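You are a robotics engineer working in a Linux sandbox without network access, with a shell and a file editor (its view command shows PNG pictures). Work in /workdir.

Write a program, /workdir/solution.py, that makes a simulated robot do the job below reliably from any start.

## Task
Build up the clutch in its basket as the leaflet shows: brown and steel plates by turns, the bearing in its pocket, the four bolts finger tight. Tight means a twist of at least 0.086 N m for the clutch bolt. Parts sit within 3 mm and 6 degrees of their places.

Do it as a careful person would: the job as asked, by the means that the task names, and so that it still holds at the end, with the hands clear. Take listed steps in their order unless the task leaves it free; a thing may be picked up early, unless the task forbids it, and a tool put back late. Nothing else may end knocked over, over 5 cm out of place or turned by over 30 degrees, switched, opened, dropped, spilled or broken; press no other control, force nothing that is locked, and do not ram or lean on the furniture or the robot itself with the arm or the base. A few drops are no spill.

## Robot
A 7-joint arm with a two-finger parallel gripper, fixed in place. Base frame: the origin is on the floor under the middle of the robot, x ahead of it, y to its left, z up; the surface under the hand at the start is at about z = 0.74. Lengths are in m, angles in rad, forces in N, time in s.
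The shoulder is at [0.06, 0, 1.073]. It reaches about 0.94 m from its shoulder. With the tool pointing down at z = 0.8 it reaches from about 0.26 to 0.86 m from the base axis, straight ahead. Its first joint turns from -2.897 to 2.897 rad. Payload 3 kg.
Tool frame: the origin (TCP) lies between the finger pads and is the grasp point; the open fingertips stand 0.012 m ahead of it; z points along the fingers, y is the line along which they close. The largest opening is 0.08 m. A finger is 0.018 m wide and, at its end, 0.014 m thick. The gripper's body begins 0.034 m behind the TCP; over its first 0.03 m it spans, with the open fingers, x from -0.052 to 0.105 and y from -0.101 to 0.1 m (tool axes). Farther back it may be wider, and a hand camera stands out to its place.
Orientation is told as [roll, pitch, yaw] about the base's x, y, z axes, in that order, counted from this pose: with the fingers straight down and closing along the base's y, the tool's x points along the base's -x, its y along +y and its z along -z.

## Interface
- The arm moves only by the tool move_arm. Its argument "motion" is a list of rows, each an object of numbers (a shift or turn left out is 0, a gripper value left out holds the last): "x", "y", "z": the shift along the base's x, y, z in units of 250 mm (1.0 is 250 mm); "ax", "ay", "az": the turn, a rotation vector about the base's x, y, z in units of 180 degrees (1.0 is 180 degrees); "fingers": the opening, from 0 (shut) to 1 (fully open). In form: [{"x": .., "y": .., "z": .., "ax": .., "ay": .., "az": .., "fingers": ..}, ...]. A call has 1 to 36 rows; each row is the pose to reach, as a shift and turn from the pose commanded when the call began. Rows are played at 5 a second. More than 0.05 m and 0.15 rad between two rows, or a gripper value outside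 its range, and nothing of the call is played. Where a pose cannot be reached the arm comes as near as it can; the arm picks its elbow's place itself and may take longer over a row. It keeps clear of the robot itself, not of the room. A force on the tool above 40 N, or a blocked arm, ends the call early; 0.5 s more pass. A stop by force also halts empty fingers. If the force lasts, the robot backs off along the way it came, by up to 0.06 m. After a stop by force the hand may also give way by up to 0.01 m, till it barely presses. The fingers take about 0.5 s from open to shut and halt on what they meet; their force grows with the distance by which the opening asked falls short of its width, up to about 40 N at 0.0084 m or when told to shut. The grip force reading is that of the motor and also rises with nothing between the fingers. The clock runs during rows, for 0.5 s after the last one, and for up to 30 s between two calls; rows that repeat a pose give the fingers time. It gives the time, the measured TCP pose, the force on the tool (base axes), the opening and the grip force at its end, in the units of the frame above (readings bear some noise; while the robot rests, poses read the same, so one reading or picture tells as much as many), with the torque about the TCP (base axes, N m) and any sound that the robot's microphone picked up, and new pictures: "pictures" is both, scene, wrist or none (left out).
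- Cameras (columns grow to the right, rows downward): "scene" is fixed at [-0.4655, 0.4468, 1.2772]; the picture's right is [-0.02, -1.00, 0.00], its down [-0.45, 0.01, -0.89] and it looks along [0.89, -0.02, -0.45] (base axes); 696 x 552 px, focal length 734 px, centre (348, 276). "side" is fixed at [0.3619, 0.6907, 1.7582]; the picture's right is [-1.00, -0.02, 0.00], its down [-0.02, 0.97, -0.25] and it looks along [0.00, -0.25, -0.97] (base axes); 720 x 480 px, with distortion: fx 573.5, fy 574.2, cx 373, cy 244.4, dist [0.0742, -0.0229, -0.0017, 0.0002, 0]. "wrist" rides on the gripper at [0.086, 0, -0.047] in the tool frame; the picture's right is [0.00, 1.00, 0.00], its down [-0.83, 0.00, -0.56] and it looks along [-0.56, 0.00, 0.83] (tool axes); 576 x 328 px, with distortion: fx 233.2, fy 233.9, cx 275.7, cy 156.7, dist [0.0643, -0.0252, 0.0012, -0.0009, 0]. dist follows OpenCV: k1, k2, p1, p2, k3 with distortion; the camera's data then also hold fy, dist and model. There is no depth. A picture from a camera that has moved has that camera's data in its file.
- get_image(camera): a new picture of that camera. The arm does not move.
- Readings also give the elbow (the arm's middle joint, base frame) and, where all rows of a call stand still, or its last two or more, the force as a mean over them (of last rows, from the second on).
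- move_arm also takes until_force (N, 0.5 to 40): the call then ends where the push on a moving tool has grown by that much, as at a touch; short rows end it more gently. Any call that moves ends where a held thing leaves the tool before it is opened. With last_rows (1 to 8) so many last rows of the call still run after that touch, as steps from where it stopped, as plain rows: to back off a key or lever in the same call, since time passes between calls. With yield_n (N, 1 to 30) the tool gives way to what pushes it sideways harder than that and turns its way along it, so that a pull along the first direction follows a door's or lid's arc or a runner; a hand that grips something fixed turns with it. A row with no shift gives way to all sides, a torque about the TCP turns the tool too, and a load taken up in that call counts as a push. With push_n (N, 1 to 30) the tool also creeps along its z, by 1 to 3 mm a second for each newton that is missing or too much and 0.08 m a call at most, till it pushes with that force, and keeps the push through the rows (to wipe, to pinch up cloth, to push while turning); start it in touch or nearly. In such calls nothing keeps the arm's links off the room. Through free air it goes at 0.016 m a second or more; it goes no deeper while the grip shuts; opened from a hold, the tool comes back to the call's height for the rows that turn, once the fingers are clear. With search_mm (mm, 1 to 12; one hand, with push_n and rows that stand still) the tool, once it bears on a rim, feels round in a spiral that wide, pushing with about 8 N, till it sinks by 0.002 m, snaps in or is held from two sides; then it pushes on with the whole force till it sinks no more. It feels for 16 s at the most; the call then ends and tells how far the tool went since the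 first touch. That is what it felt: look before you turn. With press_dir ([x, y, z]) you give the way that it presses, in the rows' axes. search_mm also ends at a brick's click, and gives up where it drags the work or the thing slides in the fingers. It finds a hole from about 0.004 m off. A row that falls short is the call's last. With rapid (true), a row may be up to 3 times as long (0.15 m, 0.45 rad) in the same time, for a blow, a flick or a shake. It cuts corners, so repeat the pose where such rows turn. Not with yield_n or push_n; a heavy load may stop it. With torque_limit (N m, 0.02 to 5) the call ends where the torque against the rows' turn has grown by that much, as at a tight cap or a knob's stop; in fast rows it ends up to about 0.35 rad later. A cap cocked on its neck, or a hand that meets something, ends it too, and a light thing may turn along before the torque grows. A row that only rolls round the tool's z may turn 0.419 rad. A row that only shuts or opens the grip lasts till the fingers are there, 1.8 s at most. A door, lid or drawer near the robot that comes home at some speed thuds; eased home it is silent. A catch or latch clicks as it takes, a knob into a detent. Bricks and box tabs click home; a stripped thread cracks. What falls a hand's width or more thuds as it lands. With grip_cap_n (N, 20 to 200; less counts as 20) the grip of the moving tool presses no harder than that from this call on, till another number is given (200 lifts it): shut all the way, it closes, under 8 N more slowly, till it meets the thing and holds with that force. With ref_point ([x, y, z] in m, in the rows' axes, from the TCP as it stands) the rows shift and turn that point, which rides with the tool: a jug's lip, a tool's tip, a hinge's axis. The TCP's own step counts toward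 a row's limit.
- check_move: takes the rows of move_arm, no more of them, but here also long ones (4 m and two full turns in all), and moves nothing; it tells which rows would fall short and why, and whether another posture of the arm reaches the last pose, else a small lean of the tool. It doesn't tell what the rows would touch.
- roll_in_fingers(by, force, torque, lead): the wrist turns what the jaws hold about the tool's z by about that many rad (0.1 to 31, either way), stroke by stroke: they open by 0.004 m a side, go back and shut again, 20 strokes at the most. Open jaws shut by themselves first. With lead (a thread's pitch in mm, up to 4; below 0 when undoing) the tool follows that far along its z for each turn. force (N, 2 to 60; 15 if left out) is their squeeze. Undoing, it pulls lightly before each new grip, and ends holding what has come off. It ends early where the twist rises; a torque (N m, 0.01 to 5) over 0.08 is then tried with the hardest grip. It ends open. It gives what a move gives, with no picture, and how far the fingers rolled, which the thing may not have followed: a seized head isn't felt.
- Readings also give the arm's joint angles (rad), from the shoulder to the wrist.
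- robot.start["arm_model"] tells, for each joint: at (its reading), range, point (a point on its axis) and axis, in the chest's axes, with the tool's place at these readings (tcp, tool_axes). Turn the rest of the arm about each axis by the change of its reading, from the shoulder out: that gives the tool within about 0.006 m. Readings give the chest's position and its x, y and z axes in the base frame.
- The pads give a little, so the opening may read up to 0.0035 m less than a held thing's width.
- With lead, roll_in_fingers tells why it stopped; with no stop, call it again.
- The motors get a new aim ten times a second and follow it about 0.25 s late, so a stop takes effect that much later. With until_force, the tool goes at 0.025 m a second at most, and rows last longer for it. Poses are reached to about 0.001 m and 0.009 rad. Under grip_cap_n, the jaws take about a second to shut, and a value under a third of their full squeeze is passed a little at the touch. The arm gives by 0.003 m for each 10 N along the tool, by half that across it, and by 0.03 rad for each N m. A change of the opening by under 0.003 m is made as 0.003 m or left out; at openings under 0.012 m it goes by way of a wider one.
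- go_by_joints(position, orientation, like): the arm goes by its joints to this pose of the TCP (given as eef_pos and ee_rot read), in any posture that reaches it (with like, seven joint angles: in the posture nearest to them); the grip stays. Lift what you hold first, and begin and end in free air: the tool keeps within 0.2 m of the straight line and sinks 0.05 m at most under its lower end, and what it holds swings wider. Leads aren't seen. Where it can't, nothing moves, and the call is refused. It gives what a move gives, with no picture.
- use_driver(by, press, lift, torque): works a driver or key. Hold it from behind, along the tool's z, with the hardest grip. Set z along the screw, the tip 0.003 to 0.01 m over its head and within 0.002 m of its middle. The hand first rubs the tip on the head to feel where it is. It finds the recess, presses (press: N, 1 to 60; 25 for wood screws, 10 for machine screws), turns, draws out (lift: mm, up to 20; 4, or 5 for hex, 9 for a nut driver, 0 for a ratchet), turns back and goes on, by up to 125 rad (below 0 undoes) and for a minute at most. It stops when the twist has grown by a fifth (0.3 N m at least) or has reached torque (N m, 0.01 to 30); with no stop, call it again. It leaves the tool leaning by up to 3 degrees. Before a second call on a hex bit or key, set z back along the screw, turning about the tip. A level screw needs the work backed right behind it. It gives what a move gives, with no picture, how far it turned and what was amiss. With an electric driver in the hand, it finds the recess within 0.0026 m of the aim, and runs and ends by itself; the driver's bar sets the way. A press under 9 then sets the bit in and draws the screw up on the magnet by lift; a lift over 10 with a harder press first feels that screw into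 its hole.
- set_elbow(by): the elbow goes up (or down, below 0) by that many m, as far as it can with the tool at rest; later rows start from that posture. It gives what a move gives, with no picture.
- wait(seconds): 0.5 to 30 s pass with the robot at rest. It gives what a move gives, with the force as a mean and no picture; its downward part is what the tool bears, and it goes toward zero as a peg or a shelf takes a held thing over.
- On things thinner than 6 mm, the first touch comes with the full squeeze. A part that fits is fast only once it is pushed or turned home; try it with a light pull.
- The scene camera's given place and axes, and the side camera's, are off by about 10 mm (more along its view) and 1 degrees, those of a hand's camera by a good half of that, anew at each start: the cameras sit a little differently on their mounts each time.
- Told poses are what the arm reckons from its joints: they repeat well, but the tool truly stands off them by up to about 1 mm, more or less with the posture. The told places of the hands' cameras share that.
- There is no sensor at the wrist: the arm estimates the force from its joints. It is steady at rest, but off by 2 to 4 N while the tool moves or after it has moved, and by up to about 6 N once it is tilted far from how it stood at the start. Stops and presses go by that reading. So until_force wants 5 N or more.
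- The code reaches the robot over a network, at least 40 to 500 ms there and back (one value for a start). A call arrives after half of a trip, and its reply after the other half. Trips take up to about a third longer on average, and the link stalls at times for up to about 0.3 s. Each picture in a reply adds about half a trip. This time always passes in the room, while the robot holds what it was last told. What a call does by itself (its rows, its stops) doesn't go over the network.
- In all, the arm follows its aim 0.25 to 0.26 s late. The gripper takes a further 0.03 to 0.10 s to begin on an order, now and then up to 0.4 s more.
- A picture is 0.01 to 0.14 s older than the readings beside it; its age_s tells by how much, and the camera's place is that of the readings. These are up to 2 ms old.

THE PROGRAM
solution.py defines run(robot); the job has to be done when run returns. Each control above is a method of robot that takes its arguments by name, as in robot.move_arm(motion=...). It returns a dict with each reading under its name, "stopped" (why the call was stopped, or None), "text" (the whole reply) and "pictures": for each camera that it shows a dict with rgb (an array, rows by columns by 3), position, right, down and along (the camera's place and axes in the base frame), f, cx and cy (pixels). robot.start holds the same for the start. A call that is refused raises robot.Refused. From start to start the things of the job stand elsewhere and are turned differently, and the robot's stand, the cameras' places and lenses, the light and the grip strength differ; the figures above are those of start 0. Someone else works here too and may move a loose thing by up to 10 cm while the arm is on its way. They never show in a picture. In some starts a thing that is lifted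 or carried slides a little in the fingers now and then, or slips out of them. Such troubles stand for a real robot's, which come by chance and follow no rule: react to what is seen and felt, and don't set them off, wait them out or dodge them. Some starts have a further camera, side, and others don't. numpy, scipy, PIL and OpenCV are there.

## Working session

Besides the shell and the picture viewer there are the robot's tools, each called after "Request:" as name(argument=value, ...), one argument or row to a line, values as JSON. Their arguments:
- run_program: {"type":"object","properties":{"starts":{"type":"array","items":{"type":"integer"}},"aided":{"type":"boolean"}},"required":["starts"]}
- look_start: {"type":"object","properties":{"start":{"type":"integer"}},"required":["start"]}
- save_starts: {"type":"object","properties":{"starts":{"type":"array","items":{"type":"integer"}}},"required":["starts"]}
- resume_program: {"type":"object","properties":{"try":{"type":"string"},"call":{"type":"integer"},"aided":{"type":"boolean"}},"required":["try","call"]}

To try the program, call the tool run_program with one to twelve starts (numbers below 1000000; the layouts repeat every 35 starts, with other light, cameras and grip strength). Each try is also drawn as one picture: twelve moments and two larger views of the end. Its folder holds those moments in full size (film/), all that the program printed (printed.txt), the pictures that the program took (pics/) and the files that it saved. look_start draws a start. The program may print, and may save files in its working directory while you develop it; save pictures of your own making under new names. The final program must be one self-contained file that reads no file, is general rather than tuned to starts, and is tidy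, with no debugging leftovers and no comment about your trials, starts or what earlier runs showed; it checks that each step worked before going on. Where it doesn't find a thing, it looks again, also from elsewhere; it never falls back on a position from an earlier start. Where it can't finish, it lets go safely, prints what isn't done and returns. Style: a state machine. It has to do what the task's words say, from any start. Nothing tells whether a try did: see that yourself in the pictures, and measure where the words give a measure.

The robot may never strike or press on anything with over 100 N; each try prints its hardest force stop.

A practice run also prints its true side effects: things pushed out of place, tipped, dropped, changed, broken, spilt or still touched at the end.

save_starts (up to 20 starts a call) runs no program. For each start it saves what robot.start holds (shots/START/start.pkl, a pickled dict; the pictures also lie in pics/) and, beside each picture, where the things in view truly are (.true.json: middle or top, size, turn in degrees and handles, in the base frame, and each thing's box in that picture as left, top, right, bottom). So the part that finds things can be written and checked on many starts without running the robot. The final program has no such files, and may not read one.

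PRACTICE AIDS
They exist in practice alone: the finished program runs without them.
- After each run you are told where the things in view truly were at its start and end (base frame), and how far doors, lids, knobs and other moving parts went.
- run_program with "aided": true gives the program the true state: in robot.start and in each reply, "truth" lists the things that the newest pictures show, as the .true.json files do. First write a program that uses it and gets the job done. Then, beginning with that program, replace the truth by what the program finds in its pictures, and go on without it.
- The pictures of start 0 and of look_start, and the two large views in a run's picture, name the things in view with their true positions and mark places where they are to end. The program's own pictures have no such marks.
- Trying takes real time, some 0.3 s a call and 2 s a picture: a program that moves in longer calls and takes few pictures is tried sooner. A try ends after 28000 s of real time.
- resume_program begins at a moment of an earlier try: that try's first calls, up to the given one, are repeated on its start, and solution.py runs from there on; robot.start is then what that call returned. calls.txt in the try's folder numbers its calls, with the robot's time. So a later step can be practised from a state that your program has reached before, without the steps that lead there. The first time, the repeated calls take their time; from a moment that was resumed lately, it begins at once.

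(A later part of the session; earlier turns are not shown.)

View /workdir/runs/020_start3/film.png

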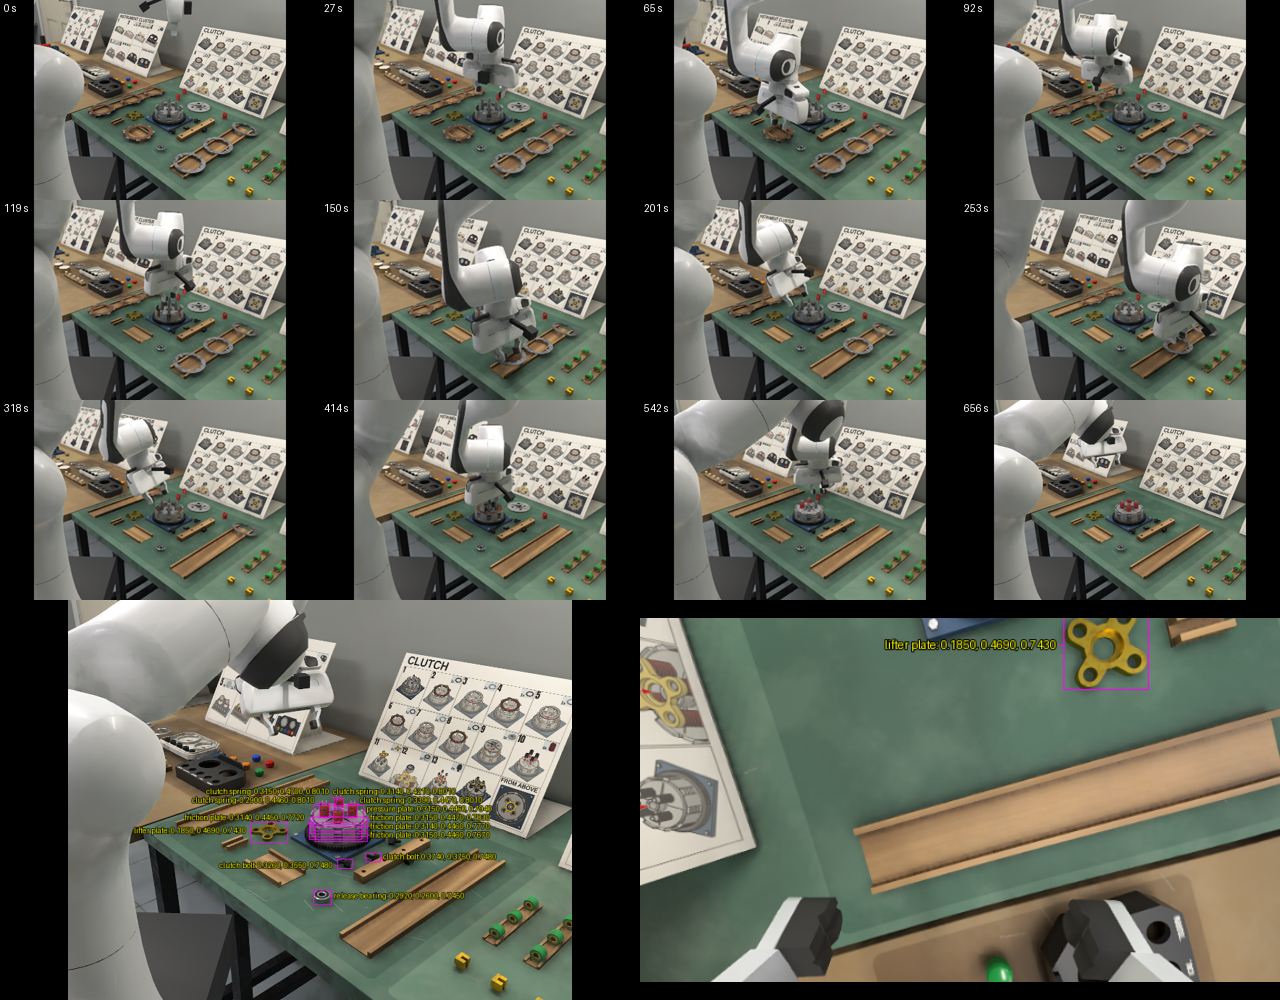

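```bash
cd /workdir/dev; wc -l src/*.py log.py; cat build.py log.py lg.sh; cat src/a_geometry.py src/b_shapes.py
```

```text
  114 src/a_geometry.py
   98 src/b_shapes.py
   80 src/c_parts.py
  278 src/d_vision.py
   81 src/e_kinds.py
  157 src/f_arm.py
  188 src/g_bench.py
  109 src/h_find.py
  179 src/i_grasp.py
  286 src/j_job.py
   35 log.py
 1605 total
import glob,sys
def source(extra=()):
    return ''.join(open(f).read() for f in sorted(glob.glob('/workdir/dev/src/*.py')))+''.join('\n\n'+open(f).read() for f in extra)
if __name__=='__main__':
    open('/workdir/solution.py','w').write(source(sys.argv[1:]))
import pickle, time, traceback
LOG = []
_out = open('log.txt', 'w')
say = print
def print(*a):
    say(*a, file=_out); _out.flush()
    if str(a[0]).startswith(('Setback', 'Not done', 'The clutch')): say(*a, '(t %.0f)' % JOB.arm.reply['t'])
_view, _play = Arm.view, Arm.play
def _logged_view(self):
    r = self.robot.get_image(camera="wrist")
    picture = r["pictures"]["wrist"]
    LOG.append(dict(picture, p=self.pose.p, R=self.pose.R, w=self.opening, truth=r.get('truth'), q=self.reply['joint angles'], t=self.reply['t'], mount=(self.mount.p, self.mount.R)))
    print('   [view %d]' % (len(LOG) - 1))
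    return View(picture, self.pose, self.opening, self.mount)
def _logged_play(self, poses, opening=None, **options):
    stop = _play(self, poses, opening, **options)
    r = self.reply
    print('   [t %.1f n%d p %s err %s F %s w %.1f g %.0f %s %s]' % (r['t'], len(poses), np.round(self.pose.p * 1e3, 1), np.round(self.pose.step_from(poses[-1]) * 1e3, 1), r['ft_force'], self.opening * 1e3, r['grasp_force'], stop or '', {k: v for k, v in r.items() if k not in KEYS and k != 'mean force'} or ''))
    return stop
KEYS = {'stopped', 'text', 't', 'eef_pos', 'ee_rot', 'ft_force', 'ft_torque', 'gripper_width', 'grasp_force', 'joint angles', 'elbow', 'chest position', 'chest axes', 'pictures', 'truth', "joints allow a turn about the tool's z of", 'arm_model'}
Arm.view, Arm.play = _logged_view, _logged_play
np.set_printoptions(suppress=True, linewidth=200, precision=2)
def dump(extra=None):
    pickle.dump(dict(views=LOG, extra=extra), open('log.pkl', 'wb'))
def run(robot):
    global JOB
    JOB = job = Job(robot)
    t0 = time.time()
    try:
        job.run()
    except Exception:
        print(traceback.format_exc()); say(traceback.format_exc()[-600:])
    finally:
        print('real time %.0f' % (time.time() - t0))
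        dump(job.bench and (job.bench.basket.p, job.bench.basket.yaw, job.arm.mount.p, job.arm.mount.R))
#!/bin/bash
# lg.sh RUN : condensed log
r=$(ls -d /workdir/runs/$1* | awk '{print length, $0}' | sort -n | head -1 | cut -d' ' -f2)
grep -v -E '^   \[(t|view) ' $r/log.txt | grep -v -E '^(choose|examine|carry|check_hold|set_in|verify) t' | sed 's/  */ /g'
"""Builds up the clutch in its basket, in the order of the leaflet.

The hand camera finds the parts by their colours and measures them by fitting
outline models to the edges in its pictures.  A state machine takes each part
through the same states: find, pick, check the hold, fit, verify.
"""
import itertools
from dataclasses import dataclass, field

import cv2
import numpy as np
from scipy import ndimage
from scipy.optimize import least_squares
from scipy.spatial.transform import Rotation

MM = 0.001
DEG = np.pi / 180
X, Y, Z = np.eye(3)


# ---------------------------------------------------------------- geometry

def turn(vector):
    return Rotation.from_rotvec(vector).as_matrix()


def turn_vector(matrix):
    return Rotation.from_matrix(matrix).as_rotvec()


def length(vector):
    return np.linalg.norm(vector, axis=-1)


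def unit(vector):
    return vector / np.maximum(length(vector), 1e-12)[..., None]


def wrap(angle, period=2 * np.pi):
    return (angle + period / 2) % period - period / 2


def heading(vector):
    return np.arctan2(vector[1], vector[0])


def level(angle):
    """Level unit vector(s) with the given heading."""
    return np.stack([np.cos(angle), np.sin(angle), np.zeros_like(angle)], axis=-1)


def angle_between(a, b):
    return np.arctan2(length(np.cross(a, b)), np.dot(a, b))


def swing(a, b):
    """The shortest rotation that takes direction a to direction b."""
    return turn(unit(np.cross(a, b)) * angle_between(a, b))


def apart(a, b):
    """Distance as seen from above."""
    return length((np.asarray(a) - b)[..., :2])


class Pose:
    """A rigid placement.  pose @ pose chains them, pose(points) places points."""

    def __init__(self, p=(0, 0, 0), R=np.eye(3)):
        self.p = np.array(p, float)
        self.R = np.array(R, float)

    def __matmul__(self, other):
        return Pose(self(other.p), self.R @ other.R)

    def __call__(self, points):
        return np.asarray(points) @ self.R.T + self.p

    def inverse(self):
        return Pose(-self.R.T @ self.p, self.R.T)

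    def shifted(self, shift):
        return Pose(self.p + shift, self.R)

    def nudged(self, step):
        return Pose(self.p + step[:3], turn(step[3:]) @ self.R)

    def spun(self, angle):
        """Turned about its own z axis."""
        return Pose(self.p, self.R @ turn(Z * angle))

    def step_from(self, other):
        return np.r_[self.p - other.p, turn_vector(self.R @ other.R.T)]

    @property
    def axis(self):
        return self.R[:, 2]

    @property
    def yaw(self):
        return heading(self.R[:, 0])

    @property
    def tilt(self):
        return angle_between(self.axis, Z)


def flat_pose(p, yaw=0.0):
    return Pose(p, turn(Z * yaw))


def hand_turn(yaw, lean=0.0):
    """Tool axes: fingers down, the camera facing `yaw`; lean > 0 raises the camera."""
    return turn(Z * yaw) @ np.diag([-1.0, 1.0, -1.0]) @ turn(Y * lean)


class Solid:
    """A convex body, as the planes that bound it."""

    def __init__(self, normals, offsets):
        self.normals, self.offsets = np.asarray(normals, float), np.asarray(offsets, float)

    def placed(self, pose):
        normals = self.normals @ pose.R.T
        return Solid(normals, self.offsets + normals @ pose.p)

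    def distance(self, points):
        """A lower bound of the points' distance; negative inside."""
        return (points @ self.normals.T - self.offsets).max(axis=-1)

    def hides(self, points, eye):
        height = points @ self.normals.T - self.offsets + 0.3 * MM
        rate = (eye - points) @ self.normals.T
        crossing = -height / np.where(np.abs(rate) < 1e-12, 1e-12, rate)
        enter = np.where(rate < 0, crossing, 0).max(axis=1)
        leave = np.where(rate >= 0, crossing, 1).min(axis=1)
        return np.maximum(enter, 0) < leave


def prism(radius, bottom, top, centre=(0, 0, 0), sides=16):
    normals = level(np.arange(sides) * 2 * np.pi / sides)
    return Solid(np.vstack([normals, Z, -Z]), np.r_[radius + normals @ centre, top, -bottom])


def block(low, high):
    return Solid(np.vstack([np.eye(3), -np.eye(3)]), np.r_[high, -np.array(low)])


def arc(radius, centre=(0, 0, 0), start=0.0, end=2 * np.pi, count=24):
    """Points and outward normals of an arc; it runs clockwise round a hole."""
    radial = level(start + (end - start) * (np.arange(count) + 0.5) / count)
    return np.stack([centre + radius * radial, np.sign(end - start) * radial], axis=1)


def hole(radius, centre=(0, 0, 0), count=16):
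    return arc(radius, centre, 2 * np.pi, 0.0, count)


def line(a, b, count=4):
    """Points and outward normals of a straight edge that has the body on its left."""
    a, b = np.r_[a, 0], np.r_[b, 0]
    points = a + np.outer((np.arange(count) + 1) / (count + 1), b - a)
    return np.stack([points, np.tile(unit(np.cross(b - a, Z)), (count, 1))], axis=1)


def mirrored(*curves):
    curve = np.concatenate(curves)
    return np.concatenate([curve, curve * [1, -1, 1]])


def repeated(times, *curves):
    curve = np.concatenate(curves)
    return np.concatenate([curve @ turn(Z * 2 * np.pi * k / times).T for k in range(times)])


class Shape:
    """The edges of a thing in its own axes.

    rims are (curve, height, facing): edges between a side and a face that looks
    up (1) or down (-1).  barrels are (centre, radius, bottom, top): cylinders,
    whose outline depends on where they are seen from.  solids hide edges.
    Without creases, only the silhouette counts.
    """

    def __init__(self, rims, barrels=(), solids=(), creases=True):
        self.points = np.concatenate([curve[:, 0] + Z * z for curve, z, _ in rims])
        self.sides = np.concatenate([curve[:, 1] for curve, _, _ in rims])
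        self.faces = np.concatenate([np.tile(Z * up, (len(curve), 1)) for curve, _, up in rims])
        self.barrels, self.solids, self.creases = barrels, solids, creases

    def outline(self, eye):
        """Edge points seen from `eye`, their tangents, and their way out of the body."""
        side_seen = np.sum((eye - self.points) * self.sides, axis=1) > 0
        face_seen = np.sum((eye - self.points) * self.faces, axis=1) > 0
        seen = side_seen | face_seen if self.creases else side_seen ^ face_seen
        points, tangents = [self.points[seen]], [np.cross(Z, self.sides[seen])]
        outward = [((self.sides + self.faces) * (side_seen ^ face_seen)[:, None])[seen]]
        for centre, radius, bottom, top in self.barrels:
            if apart(eye, centre) > radius:
                spread = np.arccos(radius / apart(eye, centre))
                for radial in level(heading(eye - centre) + np.array([-spread, spread])):
                    heights = np.linspace(bottom, top, 10)[1:-1]
                    points.append(centre + radius * radial + np.outer(heights, Z))
                    tangents.append(np.tile(Z, (len(heights), 1)))
                    outward.append(np.tile(radial, (len(heights), 1)))
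        points, tangents, outward = map(np.concatenate, (points, tangents, outward))
        seen = np.ones(len(points), bool)
        for solid in self.solids:
            seen &= ~solid.hides(points, eye)
            if not self.creases:
                seen &= ~solid.hides(points, 2 * points - eye)
        return points[seen], tangents[seen], outward[seen]
```

```bash
cd /workdir/dev; cat src/c_parts.py src/d_vision.py
```

```text
# ------------------------------------------------------- the clutch's parts

POSTS = 25 * MM * level((45 + 90 * np.arange(4)) * DEG)
POST_RADIUS, POST_TOP = 5 * MM, 78.4 * MM
WALL_TOP, HUB_TOP = 50 * MM, 41 * MM
BASE_HALF = 61.7 * MM
BOLT_TIP, BOLT_FLANGE, BOLT_TOP = -12.3 * MM, 1.5 * MM, 10.5 * MM   # from under the flange
ORIGIN = np.zeros(3)


def basket_shape():
    sides = repeated(4, mirrored(line((BASE_HALF, 20 * MM), (BASE_HALF, BASE_HALF), 10)))
    heads = repeated(4, arc(3.8 * MM, (54 * MM, 54 * MM, 0), count=8))
    walls = repeated(8, arc(51.1 * MM, start=12.5 * DEG, end=32.5 * DEG, count=7))
    tops = repeated(4, arc(POST_RADIUS, POSTS[0], count=14), hole(3.03 * MM, POSTS[0], 12))
    wall = block((0.0445, -0.0115, 0.02), (0.0495, 0.0115, 0.0495))
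    solids = [prism(0.058, 0.008, 0.018), prism(0.0495, 0.018, 0.021), prism(0.031, 0.02, 0.04)]
    solids += [prism(4.5 * MM, 0.04, POST_TOP, post, 8) for post in POSTS]
    solids += [wall.placed(flat_pose(ORIGIN, (22.5 + 45 * k) * DEG)) for k in range(8)]
    rims = [(sides, 7.5 * MM, 1), (heads, 11.2 * MM, 1), (walls, WALL_TOP, 1),
            (walls, 19 * MM, -1), (tops, POST_TOP, 1)]
    return Shape(rims, [(post, POST_RADIUS, 0.052, POST_TOP) for post in POSTS], solids)


def brown_plate_shape():
    return Shape([(repeated(
        8, arc(45.8 * MM, start=11 * DEG, end=34 * DEG, count=6),
        arc(33.4 * MM, start=45 * DEG, end=0, count=7),
        line((51.4 * MM, -6.9 * MM), (51.4 * MM, 6.9 * MM)),
        mirrored(line((46 * MM, -6.9 * MM), (51 * MM, -6.9 * MM), 3))), 0, 1)])


def steel_plate_shape():
    return Shape([(repeated(
        8, arc(45 * MM, end=45 * DEG, count=9),
        arc(33.7 * MM, start=35.5 * DEG, end=9.5 * DEG, count=5),
        line((30.2 * MM, 3.65 * MM), (30.2 * MM, -3.65 * MM), 3),
        mirrored(line((30.3 * MM, -3.65 * MM), (32.8 * MM, -3.65 * MM), 3))), 0, 1)])


def pressure_plate_shape():
    face = np.r_[arc(45.2 * MM, count=60), repeated(4, hole(5.5 * MM, POSTS[0]))]
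    boss = np.r_[arc(12 * MM), hole(7 * MM)]
    return Shape([(face, 0, 1), (boss, 13.1 * MM, 1)], solids=[prism(11.3 * MM, 0, 13 * MM)])


def lifter_shape():
    end = 24.9 * MM * X
    arm = np.r_[arc(9.6 * MM, end, -90 * DEG, 90 * DEG, 10), hole(5.4 * MM, end, 12),
                mirrored(line((16 * MM, -9.6 * MM), (25 * MM, -9.6 * MM), 3))]
    face = repeated(4, arm @ turn(Z * 45 * DEG).T, arc(17.6 * MM, start=-0.2, end=0.2, count=3))
    return Shape([(np.r_[face, hole(13.2 * MM)], 0, 1), (hole(8.7 * MM), -4.2 * MM, 1)])


def bearing_shape():
    return Shape([(np.r_[arc(12.8 * MM), hole(10.7 * MM, count=24), arc(7.5 * MM, count=16),
                         hole(4.7 * MM)], 0, 1)])


def spring_shape():
    outer, inner = arc(8.2 * MM), hole(6.2 * MM)
    rims = [(np.r_[outer, inner], 11 * MM * up, up) for up in (1, -1)]
    return Shape(rims, [(ORIGIN, 8.27 * MM, -12 * MM, 12 * MM)], [prism(7.8 * MM, -0.011, 0.011)])


def bolt_shape():
    head, flange, shank = 6.6 * MM, 7.5 * MM, 2.9 * MM
    rims = [(arc(head), BOLT_TOP, 1), (arc(flange), BOLT_FLANGE - 0.5 * MM, 1),
            (arc(flange), 0, -1), (arc(2.3 * MM, count=12), BOLT_TIP, -1)]
    barrels = [(ORIGIN, head, BOLT_FLANGE, BOLT_TOP), (ORIGIN, shank, BOLT_TIP, 0)]
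    solids = [prism(radius - 0.2 * MM, low, high) for _, radius, low, high in barrels]
    return Shape(rims, barrels, solids + [prism(flange - 0.3 * MM, 0, BOLT_FLANGE)], creases=False)


BASKET = basket_shape()
BASKET_FOOT = [block((-0.062, -0.062, -1), (0.062, 0.062, 0.008)), prism(0.0595, -1, 0.0195),
               *(prism(4.5 * MM, -1, 0.0115, 3.055 * post, 6) for post in POSTS)]
BASKET_BULK = [*BASKET_FOOT, prism(0.052, -1, WALL_TOP), prism(0.035, -1, 0.09)]


# ------------------------------------------------------------------ seeing

FINGERTIP = 12 * MM                # ahead of the TCP
FINGER_WIDTH, FINGER_THICKNESS = 18 * MM, 14 * MM
FINGER_SECTIONS = MM * np.array([  # z, half width, inner and outer face beyond the opening
    [12, 9, 0, 14], [-8, 9, 0, 15], [-8, 9, 7, 16], [-26, 10.5, 17, 26], [-36, 10.5, 12, 26]])
EDGE_CHANNELS = np.array([[1 / 3, 1 / 3, 1 / 3], [1.0, -1.0, 0.0], [0.0, -1.0, 1.0]])


def finger_sections(opening, side):
    """Corners of the cross sections of a finger, in tool axes."""
    return np.array([[[x, side * (opening / 2 + y), z] for x in (-half, half) for y in faces]
                     for z, half, *faces in FINGER_SECTIONS])


def ramp(value, none, full):
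    return np.clip((value - none) / (full - none), 0, 1)


def bench_colour(rgb):
    """Log colour of the green bench in a picture: the reference for all other colours."""
    log = np.log(cv2.blur(rgb, (5, 5))[::3, ::3].reshape(-1, 3) + 4)
    over_red, over_blue = log[:, 1] - log[:, 0], log[:, 1] - log[:, 2]
    green = (over_red + over_blue > 0.3) & (over_red > 0.1) & (over_blue > 0)
    return np.median(log[green] if green.sum() > 50 else log, axis=0)


class Colours:
    """How far (0 to 1) pixels have each of the colours that occur on the bench."""

    def __init__(self, rgb, reference):
        log = np.log(np.maximum(rgb, 0) + 4) - reference
        self.r, self.b = log[..., 0] - log[..., 1], log[..., 2] - log[..., 1]
        self.light = log[..., 1]

    def green(self):
        return ramp(np.hypot(self.r, self.b), 0.2, 0.1)

    def blue(self):
        return ramp(self.b - 0.8 * self.r, 0.05, 0.18) * ramp(self.b, 0.14, 0.24)

    def grey(self):
        neutral = ramp(np.hypot(self.r - 0.27, self.b - 0.15), 0.2, 0.09)
        return neutral * ramp(self.light, -0.55, -0.3)

    def black(self):
        return ramp(self.light, -0.15, -0.5) * ramp(np.abs(self.r - 0.32), 0.27, 0.14) \
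            * ramp(np.abs(self.b - 0.14), 0.24, 0.12)

    def gold(self):
        return ramp(-self.b - 1.3 * self.r, -0.36, -0.22) * ramp(self.r, 0.12, 0.22)

    def wood(self):
        return ramp(self.r - self.b, 0.25, 0.42) * ramp(self.r, 1.05, 0.9) * (1 - self.gold())

    def brown(self):
        return self.wood() * ramp(self.r - 0.3 * self.light, 0.4, 0.55)

    def red(self):
        return ramp(self.r + self.b, 0.55, 0.95)


class View:
    """A picture of the hand camera, with the pose and opening of the hand."""

    def __init__(self, picture, tool, opening, mount):
        self.rgb = picture["rgb"].astype(np.float32)
        self.smooth = cv2.GaussianBlur(self.rgb, (0, 0), 0.6)
        self.reference = bench_colour(self.rgb)
        self.focal = np.array([picture["f"], picture.get("fy", picture["f"])])
        self.centre = np.array([picture["cx"], picture["cy"]])
        self.distortion = np.array(picture.get("dist", np.zeros(5)), float)
        self.tool, self.opening = tool, opening
        self.set_mount(mount)

    def set_mount(self, mount):
        self.camera = self.tool @ mount
        covered = np.zeros(self.rgb.shape[:2], np.uint8)
        for side in (-1, 1):
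            corners = self.project(self.tool(finger_sections(self.opening, side)))
            for pair in zip(corners, corners[1:]):
                hull = cv2.convexHull(np.vstack(pair).round().astype(np.int32))
                cv2.fillConvexPoly(covered, hull, 1)
        covered[[0, -1]] = covered[:, [0, -1]] = 1
        self.clear = 1 - cv2.dilate(covered, np.ones((5, 5), np.uint8))

    def project(self, points):
        local = (points - self.camera.p) @ self.camera.R
        depth = np.maximum(local[..., 2], 1e-4)
        x, y = local[..., 0] / depth, local[..., 1] / depth
        k1, k2, p1, p2, k3 = self.distortion
        r2 = np.minimum(x * x + y * y, 2.6)
        gain = 1 + r2 * (k1 + r2 * (k2 + r2 * k3)) + 2 * np.clip(p1 * y + p2 * x, -0.1, 0.1)
        pixels = np.stack([x * gain + p2 * r2, y * gain + p1 * r2], axis=-1) * self.focal
        return np.clip(pixels + self.centre, -9999, 9999)

    def sample(self, image, pixels, method=cv2.INTER_LINEAR):
        grid = pixels.reshape(-1, *pixels.shape[-2:]).astype(np.float32)
        return cv2.remap(image, grid, None, method).reshape(pixels.shape[:-1] + image.shape[2:])

    def shows(self, pixels):
        return self.sample(self.clear, pixels, cv2.INTER_NEAREST) > 0

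    def colours_at(self, points):
        """The colours seen towards points of the room, and which points are in view."""
        pixels = self.project(points)
        return Colours(self.sample(self.smooth, pixels), self.reference), self.shows(pixels)


@dataclass
class Edges:
    """Model points paired with the picture edges found beside them."""
    view: View
    points: np.ndarray
    normals: np.ndarray
    targets: np.ndarray
    weights: np.ndarray

    def errors(self, pose):
        return np.sum((self.targets - self.view.project(pose(self.points))) * self.normals, axis=1)

    def slopes(self, pose):
        """How far each point moves across its edge for a nudge of the pose."""
        camera, points = self.view.camera, pose(self.points)
        local = (points - camera.p) @ camera.R
        along = -np.sum(self.normals * local[:, :2], axis=1) / local[:, 2]
        shift = np.c_[self.normals, along] * (self.view.focal[0] / local[:, 2:]) @ camera.R.T
        return np.c_[shift, np.cross(points - pose.p, shift)]


def seen_outline(view, shape, pose, covers=()):
    """The outline that a view can show: model points, pixels, normals, which bound the body."""
    points, tangents, outward = shape.outline(pose.inverse()(view.camera.p))
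    pixels = view.project(pose(points))
    along = view.project(pose(points + tangents * 1e-4)) - pixels
    normals = unit(along[:, ::-1] * [1, -1])
    way_out = np.sum((view.project(pose(points + outward * 1e-4)) - pixels) * normals, axis=1)
    normals[way_out < 0] *= -1
    seen = view.shows(pixels)
    for solid in covers:
        seen &= ~solid.hides(pose(points), view.camera.p)
    return points[seen], pixels[seen], normals[seen], way_out[seen] != 0


def find_edges(view, shape, pose, reach, covers=(), colour=None):
    """Looks up to `reach` pixels across the outline for the most fitting edges."""
    points, pixels, normals, bounding = seen_outline(view, shape, pose, covers)
    if not len(points):
        return Edges(view, points, normals, pixels, np.zeros(0))
    steps = np.arange(-reach - 1.5, reach + 1.6, 0.5)
    across = pixels[:, None] + steps[:, None] * normals[:, None]
    along = (normals[:, ::-1] * [1, -1])[:, None]
    profile = sum(view.sample(view.smooth, across + k * along) for k in (-1, 0, 1)) / 3
    brightness = profile.mean(axis=(1, 2))[:, None] + 20
    rise = length((profile[:, 3:-1] - profile[:, 1:-3]) @ EDGE_CHANNELS.T) / brightness
    before, peak, after = rise[:, :-2], rise[:, 1:-1], rise[:, 2:]
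    merit = np.where((peak >= before) & (peak > after), peak ** 2 / (peak ** 2 + 0.06 ** 2), 0)
    if colour is not None:
        likeness = colour(Colours(profile, view.reference))
        drop = likeness[:, :-6] - likeness[:, 6:]
        merit[bounding] *= np.clip(0.15 + 3 * drop[bounding], 0, 1)
    best = np.argmax(merit * np.exp(-0.5 * (steps[3:-3] / reach) ** 2), axis=1)
    chosen = np.arange(len(points)), best
    bend = np.minimum(before[chosen] - 2 * peak[chosen] + after[chosen], -1e-9)
    offset = steps[3:-3][best] + np.clip(0.25 * (before[chosen] - after[chosen]) / bend, -0.5, 0.5)
    return Edges(view, points, normals, pixels + offset[:, None] * normals, merit[chosen])


@dataclass
class Fit:
    pose: Pose
    quality: float            # share of the visible outline that lies on edges
    count: int                # outline points in view
    information: np.ndarray   # inverse covariance of the pose, from the pictures alone


def spread(xy, z, tilt, yaw):
    """Uncertainty of a pose, in mm and degrees."""
    return np.array([xy * MM, xy * MM, z * MM, tilt * DEG, tilt * DEG, yaw * DEG])


def fit_shape(views, shape, guess, doubt, reaches=(5, 3, 2, 1.5), covers=(), colour=None):
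    """Moves a shape from `guess`, which is uncertain by `doubt`, onto the edges in the views."""
    pose, prior = guess, np.diag(doubt ** -2.0)
    for reach in reaches:
        found = [find_edges(view, shape, pose, reach, covers, colour) for view in views]
        merits = np.concatenate([edges.weights for edges in found])
        for tolerance in reach * np.array([1.0, 0.6, 0.4, 0.4]):
            errors = np.concatenate([edges.errors(pose) for edges in found])
            slopes = np.concatenate([edges.slopes(pose) for edges in found])
            weights = merits / (1 + (errors / tolerance) ** 2) ** 2 / (0.5 * reach) ** 2
            information = slopes.T @ (slopes * weights[:, None])
            pull = slopes.T @ (weights * errors) - prior @ pose.step_from(guess)
            pose = pose.nudged(np.linalg.solve(information + prior, pull))
    quality = np.sum(merits * np.exp(-0.5 * (errors / 0.7) ** 2)) / max(len(merits), 20)
    return Fit(pose, float(quality), len(merits), information)


def best_fit(views, shape, guesses, doubt, *options, **named):
    fits = [fit_shape(views, shape, guess, doubt, *options, **named) for guess in guesses]
    return max(fits, key=lambda fit: fit.quality)


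def slide_onto_edges(view, shape, guess, reach, covers=()):
    """Shifts a pose across the view, by up to `reach` pixels, to where its outline fits best."""
    _, pixels, normals, _ = seen_outline(view, shape, guess, covers)
    if not len(pixels):
        return guess
    channels = np.log(cv2.GaussianBlur(view.rgb, (0, 0), 1.2) + 20) @ EDGE_CHANNELS.T
    slopes = [slope.astype(np.float32) for slope in np.gradient(channels, axis=(1, 0))]
    steps = np.arange(-reach, reach + 0.1, 1.5)
    shifts = np.array(list(itertools.product(steps, steps)))
    rise = length(sum(view.sample(slope, shifts[:, None] + pixels) * normals[:, [axis]]
                      for axis, slope in enumerate(slopes)))
    best = shifts[np.argmax(np.mean(rise / (rise + 0.04), axis=1))]
    depth = view.camera.inverse()(guess(shape.points.mean(axis=0)))[2]
    return guess.shifted(view.camera.R[:, :2] @ (best / view.focal * depth))


class Plan:
    """A level grid of points in the room, on which pictures are compared with stencils."""

    def __init__(self, frame, half_x, half_y, cell):
        self.frame, self.cell = frame, cell
        self.local = self.grid(half_x, half_y)
        self.points = frame(self.local)

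    def grid(self, *halves):
        x, y = (np.arange(-round(h / self.cell), round(h / self.cell) + 1) for h in halves)
        return np.stack(np.broadcast_arrays(x[:, None], y, 0), axis=-1) * self.cell

    def means(self, values, weights, stencil):
        """The weighted mean of `values` under a stencil, for each place of its middle."""
        kernel = (stencil / stencil.sum()).astype(np.float32)
        total, weight = (cv2.filter2D(layer.astype(np.float32), -1, kernel,
                                      borderType=cv2.BORDER_CONSTANT)
                         for layer in (values * weights, weights))
        return total / np.maximum(weight, 0.6)


def find_basket(view, height):
    """The best place for a square blue base under a round grey body, and how well it fits."""
    plan = Plan(flat_pose([*view.tool.p[:2], height + 7 * MM]), 0.45, 0.45, 2.5 * MM)
    colours, seen = view.colours_at(plan.points)
    blue, green = colours.blue(), colours.green()
    patch = plan.grid(0.11, 0.11)
    body = plan.means(np.maximum(colours.grey(), colours.black()), seen, length(patch) < 0.055)
    best = 0.0, None
    for yaw in np.arange(0, 90, 3) * DEG:
        square = np.abs(patch @ turn(Z * yaw)).max(axis=-1) - BASE_HALF
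        corners = plan.means(blue - green, seen, (square < 0) & (length(patch) > 0.063))
        border = plan.means(green - blue, seen, (square > 0) & (square < 10 * MM))
        score = body * np.maximum(corners, 0) * np.maximum(border, 0)
        if score.max() > best[0]:
            place = plan.points.reshape(-1, 3)[score.argmax()]
            best = float(score.max()), flat_pose([*place[:2], height], yaw)
    return best


def solve_mount(views, fits, mount, basket, told):
    """The camera's mount and the basket's pose that explain the fits of several views best."""
    seen = [view.camera.inverse() @ fit.pose for view, fit in zip(views, fits)]
    arm_noise = np.diag(spread(0.3, 0.3, 0.08, 0.08) ** 2)
    scales = [np.linalg.cholesky(np.linalg.inv(np.linalg.inv(fit.information) + arm_noise)).T
              for fit in fits]

    def errors(step):
        trial_mount, trial_basket = mount.nudged(step[:6]), basket.nudged(step[6:])
        terms = [scale @ (view.tool @ trial_mount @ pose).step_from(trial_basket)
                 for view, pose, scale in zip(views, seen, scales)]
        return np.concatenate([*terms, trial_mount.step_from(told) / spread(6, 6, 0.7, 0.7),
                               trial_basket.axis[:2] / (0.03 * DEG)])

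    step = least_squares(errors, np.zeros(12), x_scale=MM, loss="soft_l1", f_scale=2.0).x
    basket = basket.nudged(step[6:])
    return mount.nudged(step[:6]), flat_pose(basket.p, basket.yaw)
```

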